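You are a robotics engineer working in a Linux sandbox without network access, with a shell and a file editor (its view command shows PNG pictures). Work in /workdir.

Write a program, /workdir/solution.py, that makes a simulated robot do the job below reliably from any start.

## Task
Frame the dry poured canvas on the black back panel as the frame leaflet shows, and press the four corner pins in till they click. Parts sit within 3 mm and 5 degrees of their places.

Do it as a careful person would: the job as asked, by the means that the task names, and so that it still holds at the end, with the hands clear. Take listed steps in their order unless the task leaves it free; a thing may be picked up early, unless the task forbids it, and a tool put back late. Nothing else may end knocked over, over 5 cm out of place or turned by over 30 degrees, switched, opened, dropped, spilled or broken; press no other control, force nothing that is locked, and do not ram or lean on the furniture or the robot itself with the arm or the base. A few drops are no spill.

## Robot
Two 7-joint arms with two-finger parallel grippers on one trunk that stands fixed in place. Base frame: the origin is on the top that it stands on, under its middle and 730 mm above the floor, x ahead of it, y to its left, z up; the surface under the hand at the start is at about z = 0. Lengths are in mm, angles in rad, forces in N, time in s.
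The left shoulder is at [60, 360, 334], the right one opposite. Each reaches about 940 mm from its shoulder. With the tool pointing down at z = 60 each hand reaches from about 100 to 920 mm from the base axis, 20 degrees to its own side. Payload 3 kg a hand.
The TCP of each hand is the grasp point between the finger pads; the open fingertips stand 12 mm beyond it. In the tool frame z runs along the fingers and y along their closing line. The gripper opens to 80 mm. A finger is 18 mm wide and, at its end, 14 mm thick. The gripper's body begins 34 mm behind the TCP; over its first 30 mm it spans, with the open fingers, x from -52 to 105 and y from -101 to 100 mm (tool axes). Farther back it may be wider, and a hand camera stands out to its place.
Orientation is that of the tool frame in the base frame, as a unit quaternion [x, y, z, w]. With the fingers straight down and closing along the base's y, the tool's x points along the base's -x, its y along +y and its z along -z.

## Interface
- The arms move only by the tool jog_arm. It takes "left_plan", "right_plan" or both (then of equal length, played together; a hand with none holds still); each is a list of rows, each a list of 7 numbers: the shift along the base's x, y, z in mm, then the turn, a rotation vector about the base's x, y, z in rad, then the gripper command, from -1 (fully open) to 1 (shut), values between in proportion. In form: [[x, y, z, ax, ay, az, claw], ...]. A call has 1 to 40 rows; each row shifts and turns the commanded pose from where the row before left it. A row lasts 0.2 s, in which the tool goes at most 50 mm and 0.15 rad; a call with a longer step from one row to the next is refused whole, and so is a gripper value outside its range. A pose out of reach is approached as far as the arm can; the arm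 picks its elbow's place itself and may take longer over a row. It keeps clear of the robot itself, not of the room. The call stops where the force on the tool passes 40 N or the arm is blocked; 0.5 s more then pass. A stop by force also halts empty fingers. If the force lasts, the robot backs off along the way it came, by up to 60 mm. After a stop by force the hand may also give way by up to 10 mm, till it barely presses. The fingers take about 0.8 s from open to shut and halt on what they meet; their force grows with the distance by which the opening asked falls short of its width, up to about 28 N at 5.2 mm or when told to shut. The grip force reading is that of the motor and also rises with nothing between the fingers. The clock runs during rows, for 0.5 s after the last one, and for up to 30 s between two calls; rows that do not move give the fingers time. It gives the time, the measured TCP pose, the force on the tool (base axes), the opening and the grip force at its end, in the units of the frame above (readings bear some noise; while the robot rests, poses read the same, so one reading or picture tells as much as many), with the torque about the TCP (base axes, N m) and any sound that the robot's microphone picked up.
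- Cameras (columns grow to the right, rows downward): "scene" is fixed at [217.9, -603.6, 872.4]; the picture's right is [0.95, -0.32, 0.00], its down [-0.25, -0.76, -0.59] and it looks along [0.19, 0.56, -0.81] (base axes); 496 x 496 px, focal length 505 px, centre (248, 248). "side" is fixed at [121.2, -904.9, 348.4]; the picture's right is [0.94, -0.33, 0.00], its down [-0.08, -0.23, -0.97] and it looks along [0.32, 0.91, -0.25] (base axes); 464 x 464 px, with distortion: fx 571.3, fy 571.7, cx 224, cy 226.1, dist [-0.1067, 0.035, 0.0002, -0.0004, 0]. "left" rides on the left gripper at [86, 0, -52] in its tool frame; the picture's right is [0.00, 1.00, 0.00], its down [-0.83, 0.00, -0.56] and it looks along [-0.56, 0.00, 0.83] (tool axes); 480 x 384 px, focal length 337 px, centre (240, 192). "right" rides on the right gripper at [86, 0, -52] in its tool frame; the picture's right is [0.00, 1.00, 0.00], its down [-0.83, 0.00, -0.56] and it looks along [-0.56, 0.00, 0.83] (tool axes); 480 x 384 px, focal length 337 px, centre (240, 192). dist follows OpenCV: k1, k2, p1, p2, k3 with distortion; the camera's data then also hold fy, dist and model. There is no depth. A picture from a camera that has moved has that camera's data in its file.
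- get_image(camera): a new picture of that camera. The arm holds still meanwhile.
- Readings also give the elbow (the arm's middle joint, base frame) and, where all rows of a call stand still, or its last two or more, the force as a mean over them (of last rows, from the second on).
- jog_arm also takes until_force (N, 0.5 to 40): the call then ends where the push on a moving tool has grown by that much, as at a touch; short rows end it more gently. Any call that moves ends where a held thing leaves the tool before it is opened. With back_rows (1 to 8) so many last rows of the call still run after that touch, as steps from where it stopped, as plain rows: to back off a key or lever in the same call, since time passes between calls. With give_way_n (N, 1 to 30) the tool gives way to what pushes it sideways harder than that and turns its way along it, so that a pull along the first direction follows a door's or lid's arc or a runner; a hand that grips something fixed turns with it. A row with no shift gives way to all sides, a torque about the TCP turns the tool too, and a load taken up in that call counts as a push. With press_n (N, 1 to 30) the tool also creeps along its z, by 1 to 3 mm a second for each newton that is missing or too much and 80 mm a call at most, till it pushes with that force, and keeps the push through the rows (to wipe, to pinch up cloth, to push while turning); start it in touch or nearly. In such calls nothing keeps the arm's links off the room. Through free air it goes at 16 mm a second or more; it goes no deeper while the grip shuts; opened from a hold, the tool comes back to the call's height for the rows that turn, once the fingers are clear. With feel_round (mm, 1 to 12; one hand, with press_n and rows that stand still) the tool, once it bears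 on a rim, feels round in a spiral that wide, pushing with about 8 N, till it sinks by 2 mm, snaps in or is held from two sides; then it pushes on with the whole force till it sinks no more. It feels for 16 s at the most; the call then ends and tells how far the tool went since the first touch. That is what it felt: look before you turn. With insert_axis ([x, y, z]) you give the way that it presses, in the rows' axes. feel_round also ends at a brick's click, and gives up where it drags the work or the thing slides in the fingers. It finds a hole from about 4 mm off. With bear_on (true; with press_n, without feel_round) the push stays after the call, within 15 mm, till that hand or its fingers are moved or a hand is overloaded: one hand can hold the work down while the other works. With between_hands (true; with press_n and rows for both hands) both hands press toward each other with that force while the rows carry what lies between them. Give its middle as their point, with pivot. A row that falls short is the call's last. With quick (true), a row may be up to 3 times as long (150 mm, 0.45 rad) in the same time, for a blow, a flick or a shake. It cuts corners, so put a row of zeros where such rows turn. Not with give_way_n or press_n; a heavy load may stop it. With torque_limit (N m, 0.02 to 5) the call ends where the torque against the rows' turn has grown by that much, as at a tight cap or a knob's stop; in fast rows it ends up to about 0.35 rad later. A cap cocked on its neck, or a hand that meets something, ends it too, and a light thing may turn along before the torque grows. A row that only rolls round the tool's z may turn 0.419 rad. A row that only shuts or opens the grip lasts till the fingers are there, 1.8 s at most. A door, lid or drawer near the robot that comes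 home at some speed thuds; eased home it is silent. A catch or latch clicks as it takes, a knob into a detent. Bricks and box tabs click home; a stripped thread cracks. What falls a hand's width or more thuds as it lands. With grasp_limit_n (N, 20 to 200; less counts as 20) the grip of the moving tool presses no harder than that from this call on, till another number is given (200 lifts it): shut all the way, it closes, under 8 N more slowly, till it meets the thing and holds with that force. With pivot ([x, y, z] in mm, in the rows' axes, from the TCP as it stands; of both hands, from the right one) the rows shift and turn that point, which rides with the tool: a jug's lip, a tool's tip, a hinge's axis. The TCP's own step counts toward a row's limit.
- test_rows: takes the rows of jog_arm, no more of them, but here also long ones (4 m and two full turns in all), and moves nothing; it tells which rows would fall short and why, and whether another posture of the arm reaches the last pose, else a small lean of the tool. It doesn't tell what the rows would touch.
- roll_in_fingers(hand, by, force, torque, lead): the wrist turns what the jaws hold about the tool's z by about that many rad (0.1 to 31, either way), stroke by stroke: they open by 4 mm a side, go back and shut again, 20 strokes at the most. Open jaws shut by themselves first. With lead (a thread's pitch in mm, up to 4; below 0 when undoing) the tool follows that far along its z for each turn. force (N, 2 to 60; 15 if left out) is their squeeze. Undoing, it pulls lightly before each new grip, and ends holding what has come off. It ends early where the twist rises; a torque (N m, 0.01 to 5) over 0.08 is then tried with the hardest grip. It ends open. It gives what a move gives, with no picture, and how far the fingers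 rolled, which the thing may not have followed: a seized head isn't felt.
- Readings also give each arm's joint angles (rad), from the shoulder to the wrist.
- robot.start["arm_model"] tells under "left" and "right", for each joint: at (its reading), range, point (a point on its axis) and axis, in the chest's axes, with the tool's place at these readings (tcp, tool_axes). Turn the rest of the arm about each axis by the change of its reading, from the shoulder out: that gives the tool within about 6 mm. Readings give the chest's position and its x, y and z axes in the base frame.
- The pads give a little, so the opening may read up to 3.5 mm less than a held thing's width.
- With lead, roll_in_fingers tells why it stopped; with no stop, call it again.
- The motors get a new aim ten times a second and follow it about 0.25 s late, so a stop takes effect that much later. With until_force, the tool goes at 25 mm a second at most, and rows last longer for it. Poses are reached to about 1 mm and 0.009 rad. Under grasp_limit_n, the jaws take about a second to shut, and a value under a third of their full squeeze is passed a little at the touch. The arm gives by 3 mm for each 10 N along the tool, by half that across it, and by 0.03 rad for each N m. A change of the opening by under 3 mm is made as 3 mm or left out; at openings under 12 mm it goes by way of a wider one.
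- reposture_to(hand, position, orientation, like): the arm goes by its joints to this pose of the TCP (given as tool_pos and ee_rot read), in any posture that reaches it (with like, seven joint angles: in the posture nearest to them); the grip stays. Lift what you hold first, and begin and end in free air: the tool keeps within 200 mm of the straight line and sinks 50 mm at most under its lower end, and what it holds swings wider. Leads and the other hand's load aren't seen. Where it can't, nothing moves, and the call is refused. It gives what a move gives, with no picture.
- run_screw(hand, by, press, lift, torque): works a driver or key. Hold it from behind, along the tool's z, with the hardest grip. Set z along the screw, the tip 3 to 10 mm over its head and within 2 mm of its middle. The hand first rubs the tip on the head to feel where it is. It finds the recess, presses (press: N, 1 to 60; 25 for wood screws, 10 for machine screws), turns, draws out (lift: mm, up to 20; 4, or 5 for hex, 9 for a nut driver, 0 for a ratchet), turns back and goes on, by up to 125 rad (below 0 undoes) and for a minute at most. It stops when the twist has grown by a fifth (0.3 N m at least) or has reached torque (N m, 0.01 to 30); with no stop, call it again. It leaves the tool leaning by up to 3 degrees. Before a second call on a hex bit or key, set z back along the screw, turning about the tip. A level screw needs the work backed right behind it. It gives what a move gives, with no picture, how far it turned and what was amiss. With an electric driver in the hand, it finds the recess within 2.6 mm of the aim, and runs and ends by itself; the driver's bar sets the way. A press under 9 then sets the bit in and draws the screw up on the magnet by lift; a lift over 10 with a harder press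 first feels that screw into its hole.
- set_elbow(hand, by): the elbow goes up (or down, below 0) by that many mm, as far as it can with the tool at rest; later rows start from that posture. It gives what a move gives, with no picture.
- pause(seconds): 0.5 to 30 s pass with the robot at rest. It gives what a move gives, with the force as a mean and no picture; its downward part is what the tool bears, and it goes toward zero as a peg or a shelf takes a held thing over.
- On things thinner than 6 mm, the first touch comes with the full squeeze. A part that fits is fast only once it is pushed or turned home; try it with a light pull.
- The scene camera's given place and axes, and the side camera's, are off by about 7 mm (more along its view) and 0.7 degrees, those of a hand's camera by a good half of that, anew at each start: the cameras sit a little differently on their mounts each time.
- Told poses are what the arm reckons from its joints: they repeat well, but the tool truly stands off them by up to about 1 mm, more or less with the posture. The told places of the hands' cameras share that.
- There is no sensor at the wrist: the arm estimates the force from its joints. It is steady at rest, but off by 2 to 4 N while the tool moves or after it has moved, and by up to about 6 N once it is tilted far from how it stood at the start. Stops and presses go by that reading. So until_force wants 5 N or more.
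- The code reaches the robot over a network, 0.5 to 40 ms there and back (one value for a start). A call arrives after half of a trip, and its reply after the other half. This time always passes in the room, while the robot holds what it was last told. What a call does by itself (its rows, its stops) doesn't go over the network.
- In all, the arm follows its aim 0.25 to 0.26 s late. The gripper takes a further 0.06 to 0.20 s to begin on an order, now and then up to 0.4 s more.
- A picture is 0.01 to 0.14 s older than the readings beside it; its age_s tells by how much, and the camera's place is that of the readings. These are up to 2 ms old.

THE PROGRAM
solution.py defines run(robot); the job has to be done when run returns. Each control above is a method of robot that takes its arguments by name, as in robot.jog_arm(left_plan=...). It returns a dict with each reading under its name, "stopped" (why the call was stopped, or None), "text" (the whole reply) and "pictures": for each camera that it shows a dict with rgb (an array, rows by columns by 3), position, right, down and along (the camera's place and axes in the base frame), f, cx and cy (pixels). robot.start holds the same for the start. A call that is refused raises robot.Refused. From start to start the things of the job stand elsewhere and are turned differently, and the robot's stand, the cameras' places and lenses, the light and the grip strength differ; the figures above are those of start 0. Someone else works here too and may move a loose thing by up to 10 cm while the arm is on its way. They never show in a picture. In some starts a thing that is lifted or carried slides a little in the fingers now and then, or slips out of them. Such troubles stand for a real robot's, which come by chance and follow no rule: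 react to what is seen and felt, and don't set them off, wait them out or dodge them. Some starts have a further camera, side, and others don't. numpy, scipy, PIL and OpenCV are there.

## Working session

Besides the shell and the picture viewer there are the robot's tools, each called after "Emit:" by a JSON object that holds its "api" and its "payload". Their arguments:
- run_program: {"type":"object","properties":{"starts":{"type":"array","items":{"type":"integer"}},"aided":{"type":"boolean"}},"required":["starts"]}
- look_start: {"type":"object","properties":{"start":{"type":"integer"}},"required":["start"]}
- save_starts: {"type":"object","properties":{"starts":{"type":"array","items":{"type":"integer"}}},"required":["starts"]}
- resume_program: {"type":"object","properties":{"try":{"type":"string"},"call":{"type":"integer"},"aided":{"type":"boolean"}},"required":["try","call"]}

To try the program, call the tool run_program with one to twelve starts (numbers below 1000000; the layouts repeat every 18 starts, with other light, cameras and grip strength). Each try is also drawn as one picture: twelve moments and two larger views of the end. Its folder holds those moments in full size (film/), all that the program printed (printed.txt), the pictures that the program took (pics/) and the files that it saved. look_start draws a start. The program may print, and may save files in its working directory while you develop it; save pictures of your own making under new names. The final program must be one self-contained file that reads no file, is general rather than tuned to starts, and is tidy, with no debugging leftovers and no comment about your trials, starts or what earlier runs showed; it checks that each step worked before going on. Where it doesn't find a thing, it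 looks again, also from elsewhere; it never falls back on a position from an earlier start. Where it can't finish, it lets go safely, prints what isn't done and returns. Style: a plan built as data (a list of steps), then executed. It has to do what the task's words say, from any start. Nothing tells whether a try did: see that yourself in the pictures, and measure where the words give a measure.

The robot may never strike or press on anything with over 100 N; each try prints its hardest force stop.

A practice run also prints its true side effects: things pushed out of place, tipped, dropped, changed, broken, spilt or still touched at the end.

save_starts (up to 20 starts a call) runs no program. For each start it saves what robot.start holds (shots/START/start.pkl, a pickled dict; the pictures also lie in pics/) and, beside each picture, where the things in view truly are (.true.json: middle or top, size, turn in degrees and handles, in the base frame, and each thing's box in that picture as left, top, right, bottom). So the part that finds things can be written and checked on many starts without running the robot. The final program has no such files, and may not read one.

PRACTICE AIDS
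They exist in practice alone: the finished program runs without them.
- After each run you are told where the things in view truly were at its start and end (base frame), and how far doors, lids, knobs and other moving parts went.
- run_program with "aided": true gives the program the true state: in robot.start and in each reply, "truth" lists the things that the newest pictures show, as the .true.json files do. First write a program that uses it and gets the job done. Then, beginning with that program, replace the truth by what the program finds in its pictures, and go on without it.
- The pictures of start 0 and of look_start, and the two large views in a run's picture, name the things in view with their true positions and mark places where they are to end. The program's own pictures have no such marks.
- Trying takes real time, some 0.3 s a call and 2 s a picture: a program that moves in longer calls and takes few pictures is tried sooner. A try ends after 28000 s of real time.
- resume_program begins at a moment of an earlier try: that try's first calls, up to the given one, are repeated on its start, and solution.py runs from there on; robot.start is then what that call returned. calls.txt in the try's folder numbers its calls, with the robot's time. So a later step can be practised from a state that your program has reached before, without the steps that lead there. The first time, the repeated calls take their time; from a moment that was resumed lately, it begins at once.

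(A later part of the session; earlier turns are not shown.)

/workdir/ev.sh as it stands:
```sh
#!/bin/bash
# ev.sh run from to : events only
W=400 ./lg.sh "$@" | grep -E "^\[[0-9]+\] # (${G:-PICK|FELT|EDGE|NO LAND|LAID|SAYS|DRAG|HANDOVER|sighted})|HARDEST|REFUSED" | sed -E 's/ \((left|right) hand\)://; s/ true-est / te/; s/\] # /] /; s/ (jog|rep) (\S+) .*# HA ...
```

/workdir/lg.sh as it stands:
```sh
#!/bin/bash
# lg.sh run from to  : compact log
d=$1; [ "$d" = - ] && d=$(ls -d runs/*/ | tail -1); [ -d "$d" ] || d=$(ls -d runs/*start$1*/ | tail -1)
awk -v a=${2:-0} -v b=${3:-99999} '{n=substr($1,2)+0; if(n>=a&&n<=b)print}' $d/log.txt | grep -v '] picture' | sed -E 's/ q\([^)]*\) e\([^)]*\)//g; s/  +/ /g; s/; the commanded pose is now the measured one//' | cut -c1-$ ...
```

```bash
cd /workdir && cat src/k_job.py; cat dev.py; cat exp/t2.py exp/t3.py; cat mk.sh
```

```text
# ---------------------------------------------------------------------------------------------
# The job.
# ---------------------------------------------------------------------------------------------

SPARE_TRIES = 16


def picks_of(shop, part, to_seat):
    return picks_for(shop.arms, part, shop.free_seats(part.shape) if to_seat else [], shop.relief(part))


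def first_within_reach(shop, picks):
    picks = itertools.islice(picks, 40)
    return next((pick for pick in picks if shop.within_reach(pick.arm, pick.part.T @ pick.grip)), None)


def move(shop, part, to_seat):
    """Takes a part to a free seat if that is wanted and can be done, or else to a better place. Tells
    whether it was carried, rather than only pushed along."""
    pick = first_within_reach(shop, picks_of(shop, part, to_seat))
    if part.shape is PIN:
        pushing = [(sweep, 5.5), (shove, 5.5), (drag, HOPELESS)]
    else:
        pushing = [(drag, 5 + part.looks)]
    effort = pick.cost - pick.detour if pick else np.inf
    if any(effort > bearable and push(shop, part) for push, bearable in pushing):
        follow_board(shop)
        return False
    if pick is None:
        raise Trouble(f"there is no way to take the {part.shape.name}")
    take(shop, pick)
    handed = pick.detour >= BY_THE_OTHER_HAND and hand_over(shop, pick.arm)
    arm = shop.other(pick.arm) if handed else pick.arm
    if not (to_seat and (handed or pick.detour < BY_THE_TABLE) and seat(shop, arm)):
        lay_down(shop, arm)
        if not np.allclose(pick.grip, pick.square):
            follow_board(shop)
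    return True


def sits(shop, part):
    """Whether a part lies flat in a seat. A bar that is down so far can only be on its pegs."""
    ends = [(s * part.shape.size[0] / 2, 0, 0) for s in BOTH]
    off = apply(part.T, ends) - apply(nearest_seat(shop, part), ends)
    if part.shape is CANVAS:
        return misfit(shop, part) < 4.5 and np.linalg.norm(off.mean(0)[:2]) < 2.3
    return part.shape is not PIN and misfit(shop, part) < 7 and abs(off[:, 2]).max() < 3


def on_panel(shop, part):
    above = box((-100, 100), (-100, 100), (PANEL_TOP, 200), shop.bench)
    return inside(apply(part.T, part.shape.skin), [above]).any()


def in_hole(shop, pin):
    return pin.T[2, 2] > 0.97 and any(math.dist(S[:2, 3], pin.place[:2]) < 4 for S in shop.free_seats(PIN))


def easiest(shop, parts, shape=None):
    """The part that is easiest to take, and the arm for it. Only parts of the shape go to seats."""
    options = []
    for part in parts:
        pick = next(picks_of(shop, part, part.shape is shape), None) if part.shape in GRIPS else None
        cost, arm = (pick.cost, pick.arm) if pick else (2 * AWKWARD, shop.nearer_arm(part.place))
        options.append((cost + part.looks, part, arm))
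    return min(options, key=lambda option: option[0])[1:]


def next_part(shop, shape):
    """The part to deal with next, and the arm for it. What lies on the panel comes first."""
    for part in shop.loose(shape):
        if misfit(shop, part) < 12 or shape is PIN and in_hole(shop, part):
            return part, shop.arm_at_work()
    in_the_way = [part for part in shop.loose(*SEATS) if on_panel(shop, part)]
    return easiest(shop, in_the_way or shop.loose(shape), shape)


def advance(shop, shape):
    """Looks at one part, and does what brings the parts of this shape nearer to their seats."""
    if shop.missing([shape]):
        search(shop, shape)
    part, arm = next_part(shop, shape)
    if part.shape is PIN is shape and in_hole(shop, part):
        return press_pin(shop, part)
    inspect(shop, arm, part)
    if part.shape is shape and sits(shop, part):
        part.T = shift(*part.place[:2], nearest_seat(shop, part)[2, 3]) @ turn("z", heading(part.T[:3, 0]))
        part.seated = True
    elif part.shape is CANVAS:
        lay_canvas(shop, part)
    else:
        move(shop, part, part.shape is shape)


def recover(shop):
    """Brings the hands, empty, up out of whatever went wrong."""
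    shop.arm_at_work().shunned.append(shop.arm_at_work().goal)
    for arm in shop.arms:
        if arm.load and arm.opening < 1.5:
            arm.load.T = arm.T @ arm.hold
            shop.forget(arm.load)
            arm.load = None
        if arm.load:
            arm.move(shift(z=20) @ arm.aim, speed=6, exact=False)
            lay_down(shop, arm)
        elif arm.T[2, 3] < 120:
            arm.set_gap(min(max(arm.gap, arm.opening + 2 * RELEASE_GAP), FULL_OPENING))
            with contextlib.suppress(Blocked):
                arm.move(hover_over(shop, arm.aim, 20), speed=8)


def persist(shop, action, done, tries):
    """Repeats an action till something is done, and recovers from each trouble on the way."""
    troubled = any(arm.load for arm in shop.arms)
    for _ in range(tries):
        try:
            if troubled:
                recover(shop)
            if troubled and shop.parts:
                with contextlib.suppress(Trouble):
                    follow_board(shop)
            troubled = False
            if done():
                return
            find_strays(shop)
            action()
        except Trouble as trouble:
            print(f"Trying again: {trouble}.")
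            troubled = True
    if troubled or not done():
        raise Stuck("it was tried too often")


def take_stock(shop):
    persist(shop, lambda: survey(shop), lambda: shop.parts, 4)


def assemble(shop, shape):
    tries = 4 * len(SEATS[shape]) + SPARE_TRIES
    persist(shop, lambda: advance(shop, shape), lambda: not shop.free_seats(shape), tries)


def can_wait(shop, pin):
    """Whether a pin will be easy to take once the frame stands, or at least easier than now."""
    most = max(pick_cost(shop.arms, pin, [], shop.relief(pin), AWKWARD) - 1, BY_THE_TABLE + 0.5)
    picks = picks_for(shop.arms, pin, shop.free_seats(PIN), shop.relief_before(PIN, pin), most)
    return first_within_reach(shop, picks)


def free_pins(shop):
    """Moves those pins into the open that the frame would box in, or that no hand can reach."""
    free = []

    def waiting():
        return [pin for pin in shop.loose(PIN) if pin not in free]

    def free_one():
        if not waiting():
            search(shop, PIN)
        pin, arm = easiest(shop, waiting())
        inspect(shop, arm, pin)
        if can_wait(shop, pin) or move(shop, pin, False):
            free.append(pin)

    with contextlib.suppress(Stuck):
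        persist(shop, free_one, lambda: not waiting() and not shop.missing([PIN]), 4 + SPARE_TRIES)


def looks_seated(shop, part, views):
    boxes = shop.scenery + shop.boxes(part)
    score, T = fit(part.shape, part.T, views, (2, 2, 2, 1, 1, 1), boxes, (4, 3, 2, 2))
    return score > 0.3 and math.dist(T[:3, 3], nearest_seat(shop, part)[:3, 3]) < 6


def check_frame(shop):
    """Looks the finished frame over. A pin that does not look home is felt for and pressed again."""
    views = []
    persist(shop, lambda: views.extend(follow_board(shop)), lambda: views, 4)
    for part in shop.parts:
        part.seated = part.shape is SPACER or looks_seated(shop, part, views)
    doubtful = shop.loose(CANVAS, *RAILS)
    assemble(shop, PIN)
    if doubtful:
        raise Stuck(f"the {doubtful[0].shape.name} does not look seated")


def clear_hands(shop):
    def park_both():
        for arm in shop.arms:
            shop.park(arm)

    persist(shop, park_both, lambda: all(arm.parked for arm in shop.arms), 4)


def give_up(shop):
    """Sets down whatever the hands hold, and takes them clear."""
    with contextlib.suppress(Trouble):
        recover(shop)
    for arm in shop.arms:
        with contextlib.suppress(Trouble):
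            if arm.load:
                arm.touch(shift(z=FINGERTIP - arm.aim[2, 3]) @ arm.aim, 6, 5)
                let_go(shop, arm)
            shop.park(arm)


Step = collections.namedtuple("Step", "words action arguments")

PLAN = [
    Step("find the back panel and the parts", take_stock, ()),
    Step("set the two spacers on their pegs", assemble, (SPACER,)),
    Step("lay the canvas on the spacers", assemble, (CANVAS,)),
    Step("move pins out of the frame's way", free_pins, ()),
    Step("set the two lower rails on their pegs", assemble, (LOWER_RAIL,)),
    Step("set the two upper rails across them", assemble, (UPPER_RAIL,)),
    Step("press the four corner pins in", assemble, (PIN,)),
    Step("check the finished frame", check_frame, ()),
    Step("take the hands clear", clear_hands, ()),
]


def run(robot):
    shop = Shop(robot)
    for number, step in enumerate(PLAN):
        try:
            step.action(shop, *step.arguments)
        except Exception as trouble:
            give_up(shop)
            print(f"Giving up: {trouble}. Not done: {'; '.join(step.words for step in PLAN[number:])}.")
            return
    print("The canvas is framed.")
import pickle, glob, sys, os, time
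for f in sorted(glob.glob(os.environ.get('SRC','/workdir/src')+'/[a-y]_*.py')):
    exec(compile(open(f).read(), f, 'exec'))
from PIL import Image
np.set_printoptions(precision=1,suppress=True,linewidth=200)
def overlay(view, items, scale=2, crop=None, boxes=()):
    im=cv2.resize(view.rgb.astype(np.uint8),None,fx=scale,fy=scale,interpolation=cv2.INTER_CUBIC)
    allp=[]
    for shape,T in items:
        at,px,n,_=view.drawn(shape,T,boxes); allp.append(px)
        for p in px: cv2.circle(im,tuple(np.round(((p+0.5)*scale-0.5)*16).astype(int)),12,(0,255,255),-1,cv2.LINE_AA,4)
    if crop is not None:
        c=np.concatenate(allp); c=(c.min(0)+c.max(0))/2*scale if len(c) else view.centre*scale
        im=cv2.getRectSubPix(im,crop,tuple(map(float,c)))
    return im[::-1,::-1]
def sheet(ims,out,cols):
    h=max(i.shape[0] for i in ims); w=max(i.shape[1] for i in ims)
    W=np.zeros((h*((len(ims)+cols-1)//cols),w*cols,3),np.uint8)
    for j,i in enumerate(ims): W[j//cols*h:j//cols*h+i.shape[0],j%cols*w:j%cols*w+i.shape[1]]=i
    Image.fromarray(W).save(out)
def load(run):
    D=pickle.load(open(run+'/out.pkl','rb')); V=[]; L={'left':Lens(),'right':Lens()}
    for v in D['views']:
        h=v['hand']; s=v['state']; T=pose(Rotation.from_quat(s[h+'_ee_rot']).as_matrix(),s[h+'_tool_pos'])
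        w=View(v['pic'],L[h],finger_blinds(T,s[h+'_gripper_width'])); w.tool=T; w.tag=v['tag']; w.truth=v['truth']; w.state=s; w.hand=h; V.append(w)
    return V
def truths(V):
    return list({(t['name'],*t['centre']):t for v in V for t in v.truth}.values())
NAMES={'spacer':'canvas spacer','lower rail':'lower frame rail','upper rail':'upper frame rail','pin':'corner pin','canvas':'dry poured canvas'}
class Fake:
    def __init__(s,start): s.start=start
def world(n):
    D=pickle.load(open(f'/workdir/worlds/{n}.pkl','rb')); shop=Shop(Fake(D['start'])); shop.bench=D['bench']; shop.furnish(placed(D['leaflet'],LEAFLET.boxes))
    S={s.name:s for s in SEATS}; shop.parts=[Part(S[k],T) for k,T in D['parts']]; return shop
def loaded(run):
    """views with calibrated lenses, and the states"""
    run=run if os.path.isdir(str(run)) else sorted(glob.glob(f'/workdir/runs/*start{run}'))[-1]
    V=load(run); S=pickle.load(open(run+'/states.pkl','rb')); s=S[min(S)]
    for v,d in zip(V,pickle.load(open(run+'/out.pkl','rb'))['views']): v.n=d['n']; v.lens.error,v.lens.board_tints=s['lens'][v.hand=='left']
    return {v.n:v for v in V},S
def deg(T): return untwist(T)*[1,1,1,57.3,57.3,57.3]
def state(run,n):
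    run=run if os.path.isdir(str(run)) else sorted(glob.glob(f'/workdir/runs/*start{run}'))[-1]
    S=pickle.load(open(run+'/states.pkl','rb')); s=S[max(k for k in S if k<=n)]
    D=pickle.load(open('/workdir/worlds/0.pkl','rb')); shop=Shop(Fake(dict(D['start'],arm_model=s['model'])))
    N={x.name:x for x in SEATS}; shop.bench=s['bench']; shop.furnish(s['backdrop'][:2] if 'backdrop' in s else s['scenery'][len(FIXTURES+PEG_BOXES):][:2])
    for k,T,seated in s['parts']: shop.parts.append(Part(N[k],T)); shop.parts[-1].seated=seated
    return shop
def desc(p):
    G=p.square; skew=math.degrees(np.linalg.norm(step_between(G,p.grip)[3:]))
    if p.part.shape is PIN: d='l%d%s'%(round(math.degrees(math.asin(-G[2,2]))),'' if G[2,0]<1e-6 else 'f')+('E' if abs(G[2,1])>.5 else 's' if apply(G,(0,0,8))[2]<12 else '')
    else: d='o%d/p%d'%(apply(G,(0,0,12))[0],round(math.degrees(math.asin(G[0,2]))))
    return '%s%.1f(%s k%d d%.1f)'%(p.arm.name[0].upper(),p.cost,d,round(skew),p.detour)
import functools
def truth_of(part_shape,place):
    N={'spacer':'canvas spacer','lower rail':'lower frame rail','upper rail':'upper frame rail','pin':'corner pin','canvas':'dry poured canvas'}
    tr=[t for t in (REC.views[-1]['truth'] or []) if t['name']==N.get(part_shape.name)]
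    if not tr: return ''
    t=min(tr,key=lambda t:math.dist(t['centre'],place)); return 'true-est %s tilt %s'%(np.array(t['centre'])-place,t.get('tilt'))
def deg(T): return untwist(T)*[1,1,1,57.3,57.3,57.3]
def wrap(name,after=None,before=None):
    f=globals()[name]
    def g(*a,**k):
        if before: before(*a,**k)
        r=f(*a,**k)
        if after: after(r,sys._getframe(1).f_code.co_name,*a,**k)
        return r
    globals()[name]=g
def _fit(r,who,shape,T,*a,**k):
    if who in('last_look','lay_canvas','watch','looks_seated'): note(who,shape.name,'%.2f'%r[0],deg(inverse(T)@r[1]),truth_of(shape,r[1][:3,3]))
wrap('fit',_fit)
_lal=look_at_load; LOADS=[]
def look_at_load(shop,arm):
    global fit
    f=fit; got=[]; before=arm.T@arm.hold
    def g(*a,**k): got.append(f(*a,**k)); return got[-1]
    fit=g
    try: _lal(shop,arm)
    finally: fit=f
    LOADS.append((REC.n,arm.load.shape.name,before,arm.load.T))
    note('look_at_load',arm.load.shape.name,'%.2f'%got[0][0]+('/%.2f'%max(x[0] for x in got) if len(got)>1 else ''),deg(inverse(before)@arm.load.T),truth_of(arm.load.shape,arm.load.place))
def _low(r,who,*a): note('LOWERED',r,'drop %.1f'%a[-1])
wrap('lower_bar',_low); wrap('lower_pin',_low)
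wrap('edge_in',lambda r,who,arm,t:note('EDGE',r if r is None else (r-t)[:3,3]))
_feel=feel_in
def feel_in(arm,goal,offsets,*a):
    seen=[]
    def gen():
        for o in offsets:
            yield o
            seen.append(round(float((arm.T-goal)[2,3]),1))
    r=_feel(arm,goal,gen(),*a); note('FELT',arm.load.shape.name,r,seen,'end',(arm.T-goal)[:3,3],'depth %.1f'%a[1]); return r
def _settled(r,who,g,*a):
    if who=='confirm': note('inspect',g[0][0].name,'%.2f'%r[0],deg(inverse(g[0][1])@r[1].T),truth_of(g[0][0],r[1].place),'at',apply(inverse(SHOP.bench),r[1].place),'misfit %.1f'%misfit(SHOP,r[1]))
wrap('settled',_settled)
def _sighted(r,who,*a):
    for s,p in r: note('sighted',p.shape.name,'%.2f'%s,apply(inverse(SHOP.bench),p.place),'up %.2f'%p.T[2,2])
wrap('sighted',_sighted)
def desc(p):
    G=p.square; skew=math.degrees(np.linalg.norm(step_between(G,p.grip)[3:]))
    if p.part.shape is PIN: d='l%d%s'%(round(math.degrees(math.asin(-G[2,2]))),'' if G[2,0]<1e-6 else 'f')+('E' if abs(G[2,1])>.5 else 's' if apply(G,(0,0,8))[2]<12 else '')
    else: d='o%d/p%d'%(apply(G,(0,0,12))[0],round(math.degrees(math.asin(G[0,2]))))
    return '%s %s %s%.1f(%s k%d d%.1f)'%(p.part.shape.name,apply(inverse(SHOP.bench),p.part.place),p.arm.name[0].upper(),p.cost,d,round(skew),p.detour)
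wrap('take',before=lambda shop,pick:note('PICK',desc(pick)))
wrap('best_landing',lambda r,who,*a:r or note('NO LANDING'))
wrap('ways_out',lambda r,who,shop,part,rel:note('DRAG',part.shape.name,apply(inverse(SHOP.bench),part.place),[w[:2].round() for w in r[:3]]))
wrap('sweep',lambda r,who,shop,pin:note('DRAG swept',r),lambda shop,pin:note('DRAG sweep',apply(inverse(SHOP.bench),pin.place)))
wrap('make_stroke',before=lambda shop,pick,P:note('DRAG stroke',pick.arm.name,'way',(P[2]-P[1])[:2,3].round(),'ends',apply(P[1],[(100,0,-17),(-100,0,-17)]).round().tolist()))
wrap('slide',before=lambda shop,part,way,arm,T,o=0:note('DRAG slide',o,sys._getframe(2).f_code.co_name,part.shape.name,apply(inverse(SHOP.bench),part.place),way[:2].round(),arm.name,apply(inverse(SHOP.bench)@T,(0,0,12)),'z',T[:3,2].round(1),'y',T[:3,1].round(1)))
wrap('shove',lambda r,*a:r or note('DRAG no shove'))
wrap('can_wait',lambda r,who,shop,pin:note('WAIT',r and desc(r)))
wrap('hand_over',lambda r,*a:note('HANDOVER',r))
wrap('let_go',lambda r,who,*a:who=='set_down' and note('LAID',apply(inverse(SHOP.bench),r.place)))
def _bf(r,who,*a,**k):
    if who=='follow_board':
        tr=[t for v in REC.views[-4:] for t in (v['truth'] or []) if t['name']=='back panel']
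        note('BOARD %.2f'%r[0],deg(inverse(SHOP.bench)@r[1])[[0,1,5]],'apart %.1f'%apart(SLAB,r[1],SHOP.bench),'true-est',tr and np.array(tr[-1]['centre'][:2])-r[1][:2,3])
wrap('best_fit',_bf)
_pass=Arm.pass_to; DROPS=[]
def pass_to(arm,goal,angles):
    rng=np.random.default_rng([REC.n,int(abs(REC.start['left_tool_pos'][0])*10)])
    if arm.load and not SHOP.other(arm).load and len(DROPS)<globals().get('MAXD',0) and rng.random()<globals().get('PD',0.14):
        q0=arm.reading('joint angles'); q=q0+rng.uniform(.1,.9)*(angles-q0)
        _pass(arm,arm.chain.forward(q[None])[0][0],q); DROPS.append(REC.n)
        note('DRAG devdrop',arm.load.shape.name,apply(inverse(SHOP.bench),(arm.T@arm.hold)[:3,3]))
        arm.set_gap(arm.opening+14); arm.set_gap(0)
        raise Trouble('dev drop')
    _pass(arm,goal,angles)
Arm.pass_to=pass_to
STATES={}
def keep(shop,*a):
    STATES[REC.n]=dict(bench=shop.bench,backdrop=shop.backdrop,parts=[(p.shape.name,p.T,p.seated) for p in shop.parts],lost=list(shop.lost),odds={k.name:v.astype(np.float16) for k,v in shop.odds.items()},lens=[(a.lens.error,a.lens.board_tints) for a in shop.arms],gaps=[a.gap for a in shop.arms],model=shop.readings['arm_model'],step=STEP)
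    pickle.dump(STATES,open('states.pkl','wb')); note('STATE',*[x.name for x in a],'cpu %.0f real %.0f'%(time.process_time(),time.time()-REC.t0))
wrap('advance',before=keep); wrap('free_pins',before=keep)
_print=print
_give_up=give_up
def give_up(shop):
    if not isinstance(sys.exc_info()[1],(Trouble,Stuck)): _print(traceback.format_exc()[-900:])
    _give_up(shop)
def print(*a,**k):
    if 'file' in k: return _print(*a,**k)
    note('SAYS',*a); REC.troubles+=1
    if REC.troubles>globals().get('TROUBLES',11): raise DevStop('dev: too many troubles')
    if not a[0].startswith('Trying'): _print(*a)
_Shop=Shop
RESUME=globals().get('RESUME')
def Shop(robot):
    global SHOP
    if RESUME:
        s=RESUME; robot.start=dict(robot.start,arm_model=s['model']); robot.start.setdefault('chest position',[0,0,333.9])
    SHOP=shop=_Shop(robot)
    if RESUME:
        S={x.name:x for x in SEATS}; shop.bench=s['bench']; shop.furnish(s['backdrop'][:2] if 'backdrop' in s else s['scenery'][len(FIXTURES+PEG_BOXES):][:2])
        for k,T,seated in s['parts']: shop.parts.append(Part(S[k],T)); shop.parts[-1].seated=seated
        shop.lost=[p for p in s['lost'] if isinstance(p,np.ndarray)]; shop.odds.update({S[k]:v.astype(float) for k,v in s.get('odds',{}).items()})
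        for a,l,g in zip(shop.arms,s['lens'],s['gaps']): a.lens.error,a.lens.board_tints=l; a.gap=g
    return shop
def _step(k,st):
    def act(shop,*a):
        global STEP; STEP=k
        if RESUME and k<RESUME['step'] or k>globals().get('LAST',99): return
        st.action(shop,*a)
    return st._replace(action=act)
PLAN=[_step(k,st._replace(action=globals()[st.action.__name__] if st.action.__name__=='free_pins' else st.action)) for k,st in enumerate(PLAN)]
real_run=run
def run(robot):
    R=Rec(robot)
    try: real_run(R)
    except BaseException as e: _print(e if str(e).startswith('dev:') else traceback.format_exc()[-900:])
    note('END cpu %.0f real %.0f'%(time.process_time(),time.time()-REC.t0)); R.save(loads=LOADS)
MAXD=4; PD=0.16; TROUBLES=18
import functools
def truth_of(part_shape,place):
    N={'spacer':'canvas spacer','lower rail':'lower frame rail','upper rail':'upper frame rail','pin':'corner pin','canvas':'dry poured canvas'}
    tr=[t for t in (REC.views[-1]['truth'] or []) if t['name']==N.get(part_shape.name)]
    if not tr: return ''
    t=min(tr,key=lambda t:math.dist(t['centre'],place)); return 'true-est %s tilt %s'%(np.array(t['centre'])-place,t.get('tilt'))
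def deg(T): return untwist(T)*[1,1,1,57.3,57.3,57.3]
def wrap(name,after=None,before=None):
    f=globals()[name]
    def g(*a,**k):
        if before: before(*a,**k)
        r=f(*a,**k)
        if after: after(r,sys._getframe(1).f_code.co_name,*a,**k)
        return r
    globals()[name]=g
def _fit(r,who,shape,T,*a,**k):
    if who in('last_look','lay_canvas','watch','looks_seated'): note(who,shape.name,'%.2f'%r[0],deg(inverse(T)@r[1]),truth_of(shape,r[1][:3,3]))
wrap('fit',_fit)
_lal=look_at_load; LOADS=[]
def look_at_load(shop,arm):
    global fit
    f=fit; got=[]; before=arm.T@arm.hold
    def g(*a,**k): got.append(f(*a,**k)); return got[-1]
    fit=g
    try: _lal(shop,arm)
    finally: fit=f
    LOADS.append((REC.n,arm.load.shape.name,before,arm.load.T))
    note('look_at_load',arm.load.shape.name,'%.2f'%got[0][0]+('/%.2f'%max(x[0] for x in got) if len(got)>1 else ''),deg(inverse(before)@arm.load.T),truth_of(arm.load.shape,arm.load.place))
def _low(r,who,*a): note('LOWERED',r,'drop %.1f'%a[-1])
wrap('lower_bar',_low); wrap('lower_pin',_low)
wrap('edge_in',lambda r,who,arm,t:note('EDGE',r if r is None else (r-t)[:3,3]))
_feel=feel_in
def feel_in(arm,goal,offsets,*a):
    seen=[]
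    def gen():
        for o in offsets:
            yield o
            seen.append(round(float((arm.T-goal)[2,3]),1))
    r=_feel(arm,goal,gen(),*a); note('FELT',arm.load.shape.name,r,seen,'end',(arm.T-goal)[:3,3],'depth %.1f'%a[1]); return r
def _settled(r,who,g,*a):
    if who=='confirm': note('inspect',g[0][0].name,'%.2f'%r[0],deg(inverse(g[0][1])@r[1].T),truth_of(g[0][0],r[1].place),'at',apply(inverse(SHOP.bench),r[1].place),'misfit %.1f'%misfit(SHOP,r[1]))
wrap('settled',_settled)
def _sighted(r,who,*a):
    for s,p in r: note('sighted',p.shape.name,'%.2f'%s,apply(inverse(SHOP.bench),p.place),'up %.2f'%p.T[2,2])
wrap('sighted',_sighted)
def desc(p):
    G=p.square; skew=math.degrees(np.linalg.norm(step_between(G,p.grip)[3:]))
    if p.part.shape is PIN: d='l%d%s'%(round(math.degrees(math.asin(-G[2,2]))),'' if G[2,0]<1e-6 else 'f')+('E' if abs(G[2,1])>.5 else 's' if apply(G,(0,0,8))[2]<12 else '')
    else: d='o%d/p%d'%(apply(G,(0,0,12))[0],round(math.degrees(math.asin(G[0,2]))))
    return '%s %s %s%.1f(%s k%d d%.1f)'%(p.part.shape.name,apply(inverse(SHOP.bench),p.part.place),p.arm.name[0].upper(),p.cost,d,round(skew),p.detour)
wrap('take',before=lambda shop,pick:note('PICK',desc(pick)))
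wrap('best_landing',lambda r,who,*a:r or note('NO LANDING'))
wrap('ways_out',lambda r,who,shop,part,rel:note('DRAG',part.shape.name,apply(inverse(SHOP.bench),part.place),[w[:2].round() for w in r[:3]]))
wrap('sweep',lambda r,who,shop,pin:note('DRAG swept',r),lambda shop,pin:note('DRAG sweep',apply(inverse(SHOP.bench),pin.place)))
wrap('make_stroke',before=lambda shop,pick,P:note('DRAG stroke',pick.arm.name,'way',(P[2]-P[1])[:2,3].round(),'ends',apply(P[1],[(100,0,-17),(-100,0,-17)]).round().tolist()))
wrap('slide',before=lambda shop,part,way,arm,T,o=0:note('DRAG slide',o,sys._getframe(2).f_code.co_name,part.shape.name,apply(inverse(SHOP.bench),part.place),way[:2].round(),arm.name,apply(inverse(SHOP.bench)@T,(0,0,12)),'z',T[:3,2].round(1),'y',T[:3,1].round(1)))
wrap('shove',lambda r,*a:r or note('DRAG no shove'))
wrap('can_wait',lambda r,who,shop,pin:note('WAIT',r and desc(r)))
wrap('hand_over',lambda r,*a:note('HANDOVER',r))
wrap('let_go',lambda r,who,*a:who=='set_down' and note('LAID',apply(inverse(SHOP.bench),r.place)))
def _bf(r,who,*a,**k):
    if who=='follow_board':
        tr=[t for v in REC.views[-4:] for t in (v['truth'] or []) if t['name']=='back panel']
        note('BOARD %.2f'%r[0],deg(inverse(SHOP.bench)@r[1])[[0,1,5]],'apart %.1f'%apart(SLAB,r[1],SHOP.bench),'true-est',tr and np.array(tr[-1]['centre'][:2])-r[1][:2,3])
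wrap('best_fit',_bf)
_pass=Arm.pass_to; DROPS=[]
def pass_to(arm,goal,angles):
    rng=np.random.default_rng([REC.n,int(abs(REC.start['left_tool_pos'][0])*10)])
    if arm.load and not SHOP.other(arm).load and len(DROPS)<globals().get('MAXD',0) and rng.random()<globals().get('PD',0.14):
        q0=arm.reading('joint angles'); q=q0+rng.uniform(.1,.9)*(angles-q0)
        _pass(arm,arm.chain.forward(q[None])[0][0],q); DROPS.append(REC.n)
        note('DRAG devdrop',arm.load.shape.name,apply(inverse(SHOP.bench),(arm.T@arm.hold)[:3,3]))
        arm.set_gap(arm.opening+14); arm.set_gap(0)
        raise Trouble('dev drop')
    _pass(arm,goal,angles)
Arm.pass_to=pass_to
STATES={}
def keep(shop,*a):
    STATES[REC.n]=dict(bench=shop.bench,backdrop=shop.backdrop,parts=[(p.shape.name,p.T,p.seated) for p in shop.parts],lost=list(shop.lost),odds={k.name:v.astype(np.float16) for k,v in shop.odds.items()},lens=[(a.lens.error,a.lens.board_tints) for a in shop.arms],gaps=[a.gap for a in shop.arms],model=shop.readings['arm_model'],step=STEP)
    pickle.dump(STATES,open('states.pkl','wb')); note('STATE',*[x.name for x in a],'cpu %.0f real %.0f'%(time.process_time(),time.time()-REC.t0))
wrap('advance',before=keep); wrap('free_pins',before=keep)
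_print=print
_give_up=give_up
def give_up(shop):
    if not isinstance(sys.exc_info()[1],(Trouble,Stuck)): _print(traceback.format_exc()[-900:])
    _give_up(shop)
def print(*a,**k):
    if 'file' in k: return _print(*a,**k)
    note('SAYS',*a); REC.troubles+=1
    if REC.troubles>globals().get('TROUBLES',11): raise DevStop('dev: too many troubles')
    if not a[0].startswith('Trying'): _print(*a)
_Shop=Shop
RESUME=globals().get('RESUME')
def Shop(robot):
    global SHOP
    if RESUME:
        s=RESUME; robot.start=dict(robot.start,arm_model=s['model']); robot.start.setdefault('chest position',[0,0,333.9])
    SHOP=shop=_Shop(robot)
    if RESUME:
        S={x.name:x for x in SEATS}; shop.bench=s['bench']; shop.furnish(s['backdrop'][:2] if 'backdrop' in s else s['scenery'][len(FIXTURES+PEG_BOXES):][:2])
        for k,T,seated in s['parts']: shop.parts.append(Part(S[k],T)); shop.parts[-1].seated=seated
        shop.lost=[p for p in s['lost'] if isinstance(p,np.ndarray)]; shop.odds.update({S[k]:v.astype(float) for k,v in s.get('odds',{}).items()})
        for a,l,g in zip(shop.arms,s['lens'],s['gaps']): a.lens.error,a.lens.board_tints=l; a.gap=g
    return shop
def _step(k,st):
    def act(shop,*a):
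        global STEP; STEP=k
        if RESUME and k<RESUME['step'] or k>globals().get('LAST',99): return
        st.action(shop,*a)
    return st._replace(action=act)
PLAN=[_step(k,st._replace(action=globals()[st.action.__name__] if st.action.__name__=='free_pins' else st.action)) for k,st in enumerate(PLAN)]
real_run=run
def run(robot):
    R=Rec(robot)
    try: real_run(R)
    except BaseException as e: _print(e if str(e).startswith('dev:') else traceback.format_exc()[-900:])
    note('END cpu %.0f real %.0f'%(time.process_time(),time.time()-REC.t0)); R.save(loads=LOADS)
#!/bin/bash
# mk.sh [exp file] [run dir, call]  -> solution.py ; with run dir and call, embeds the state kept there
cat src/[a-y]_*.py exp/rec.py > solution.py
if [ -n "$2" ]; then python3 - "$2" "$3" >> solution.py <<'P'
import pickle,sys,glob,base64,zlib,os
d=sys.argv[1]; d=d if os.path.isdir(d) else sorted(glob.glob(f'runs/{d}_*'))[-1]
s=pickle.load(open(d+'/states.pkl','rb'))[int(sys.argv[2])]
print('import base64,zlib\nRESUME=pickle.loads(zlib.decompress(base64.b64decode(%r)))'%base64.b64encode(zlib.compress(pickle.dumps(s))))
P
fi
[ -n "$LAST" ] && echo "LAST=$LAST" >> solution.py
cat "${1:-exp/t2.py}" >> solution.py
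```

```bash
cd /workdir && G='SAYS|DRAG|sighted|inspect|END' W=170 ./ev.sh 443 150 420 | head -40; echo; G='SAYS|DRAG|sighted|inspect|END' W=170 ./ev.sh 449 100 420 | head -40
```

```text
[152] inspect spacer 0.87 [-0.8 0. -0.6 0.5 0.1 -0. ] te[-1.2 -0.1 0.8] tilt 0 at [ -59.1 -279.7 24.2] misfit 280.6
[184] inspect spacer 0.86 [ 0.5 -0.6 -0.3 -0.6 -0.3 0.2] te[-0.7 0.8 0.8] tilt 0 at [39.4 -0.5 33.2] misfit 1.4
[192] inspect spacer 0.70 [-1.8 -1.1 -0.6 0.8 0.3 0.2] te[-1. 0.7 0.5] tilt 0 at [-114.2 -280.5 24.5] misfit 290.4
[209] DRAG devdrop spacer [ 53. -176.8 142.7]
[211] SAYS Trying again: dev drop.
[239] sighted spacer 0.39 [ 54.3 -190.7 56.4] up 0.13
[247] sighted spacer 0.42 [ 192.5 -193.9 39. ] up 0.02
[259] sighted spacer 0.35 [188.6 63.5 35.1] up 0.23
[268] sighted spacer 0.38 [-292.4 -256.2 33. ] up 0.18
[280] sighted spacer 0.38 [-303.4 277.6 33.9] up -0.09
[298] sighted spacer 0.69 [ 159.1 -111.8 21.8] up 0.66
[309] inspect spacer 0.16 [ 7. 2.1 -1.6 12.4 1.4 -0.1] te[-109. -89.1 0.2] tilt 90 at [ 156.7 -104.6 21.8] misfit 169.3
[309] sighted spacer 0.33 [ 192.5 -230.2 25.8] up 0.82
[320] sighted spacer 0.38 [ 6.4 387. 58. ] up 0.01
[330] sighted spacer 0.45 [ 45.5 -187.5 50.2] up 0.34
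[338] sighted spacer 0.37 [ 26.4 -400.4 31.5] up 0.08
[346] sighted spacer 0.39 [ 180.1 -154.4 35.4] up 0.61
[357] sighted spacer 0.33 [191.4 105.1 34.4] up -0.04
[369] sighted spacer 0.37 [ -36.6 -394. 16.8] up 0.38
[381] sighted spacer 0.34 [-156.2 103.6 20.7] up 0.01
[389] sighted spacer 0.48 [ 7.2 389.4 64.4] up 0.09
[402] sighted spacer 0.36 [-156.3 -280.4 22.8] up 0.13
[411] sighted spacer 0.40 [ 53.7 -190.7 56.1] up 0.07
[420] sighted spacer 0.32 [173.1 -64.1 25. ] up 0.24

[116] inspect spacer 0.75 [-9.7 -3.4 0.1 0.1 0. 0.6] te[-0.1 -1. 0.4] tilt 0 at [ -65.9 -254.4 24.6] misfit 258.7
[156] inspect spacer 0.87 [ 0.2 1.3 0.1 -0. 0.2 0. ] te[ 0.7 -0.8 0.4] tilt 0 at [38.7 0.2 33.6] misfit 1.4
[164] inspect spacer 0.89 [ 0.4 0.1 0.6 0.3 -0.4 -0.2] te[ 0.3 -0.7 0.5] tilt 0 at [-115.4 -279.7 24.5] misfit 289.8
[165] DRAG spacer [-115.4 -279.7 24.5] [array([-26., 70.]), array([15., 42.]), array([-15., 42.])]
[167] DRAG slide 0 drag spacer [-115.4 -279.7 24.5] [-26. 70.] left [-115.3 -213.1 25.1] z [-0. -0. -1.] y [ 0.7 -0.7 0. ]
[168] reposture_to drag/slide/pass_to/pass_to/swing REFUSED it found no way there; nothing moved [ 238. -265. 119.] [ 1.3 0.6 -0. 1.8 -0. 0.7 -1.1]
[171] reposture_to drag/slide/pass_to/pass_to/swing REFUSED it found no way there; nothing moved [ 188. -265. 69.] [ 1.4 0.7 0. 1.9 -0. 0.6 -1. ]
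[202] inspect spacer 0.88 [-5.1 -1.4 -0. 0.3 0.1 0. ] te[ 1. -0.6 0.5] tilt 0 at [-129. -244.8 24.5] misfit 260.6
[221] DRAG devdrop spacer [ -57.6 -209.9 117.5]
[223] SAYS Trying again: dev drop.
[246] sighted spacer 0.54 [ -48.3 -221.7 45.6] up -0.59
[254] sighted spacer 0.53 [ 189.6 -103.5 40.1] up -0.13
[263] sighted spacer 0.43 [ -68.6 -242.8 37.9] up 0.57
[275] sighted spacer 0.36 [-269.2 323.1 31. ] up -0.05
[283] sighted spacer 0.62 [ 63.8 383.5 64.8] up 0.14
[291] inspect spacer 0.03 [19.9 -2.8 1.9 15.3 0.6 0.4] te[ -43.9 -386.3 -30.3] tilt 0 at [ 83.9 385.6 64.3] misfit 466.8
[291] sighted spacer 0.42 [175.4 182.9 21.4] up 0.33
[307] sighted spacer 0.47 [135. -94.5 27.6] up 0.17
[318] sighted spacer 0.43 [ 155.6 -105.6 25. ] up -0.01
[327] sighted spacer 0.32 [-157.1 -165.5 21.4] up -0.02
[335] sighted spacer 0.42 [164.1 164.8 53.1] up -0.25
[359] sighted spacer 0.43 [ 17.1 -397.1 22.5] up -0.21
[369] sighted spacer 0.37 [ 6.4 389.8 66. ] up -0.08
[375] SAYS Trying again: the left arm has no clear way.
[404] sighted spacer 0.43 [ -50.9 -224.5 56.3] up -0.36
[418] sighted spacer 0.40 [ 264.5 -210.1 38.4] up 0.13
```

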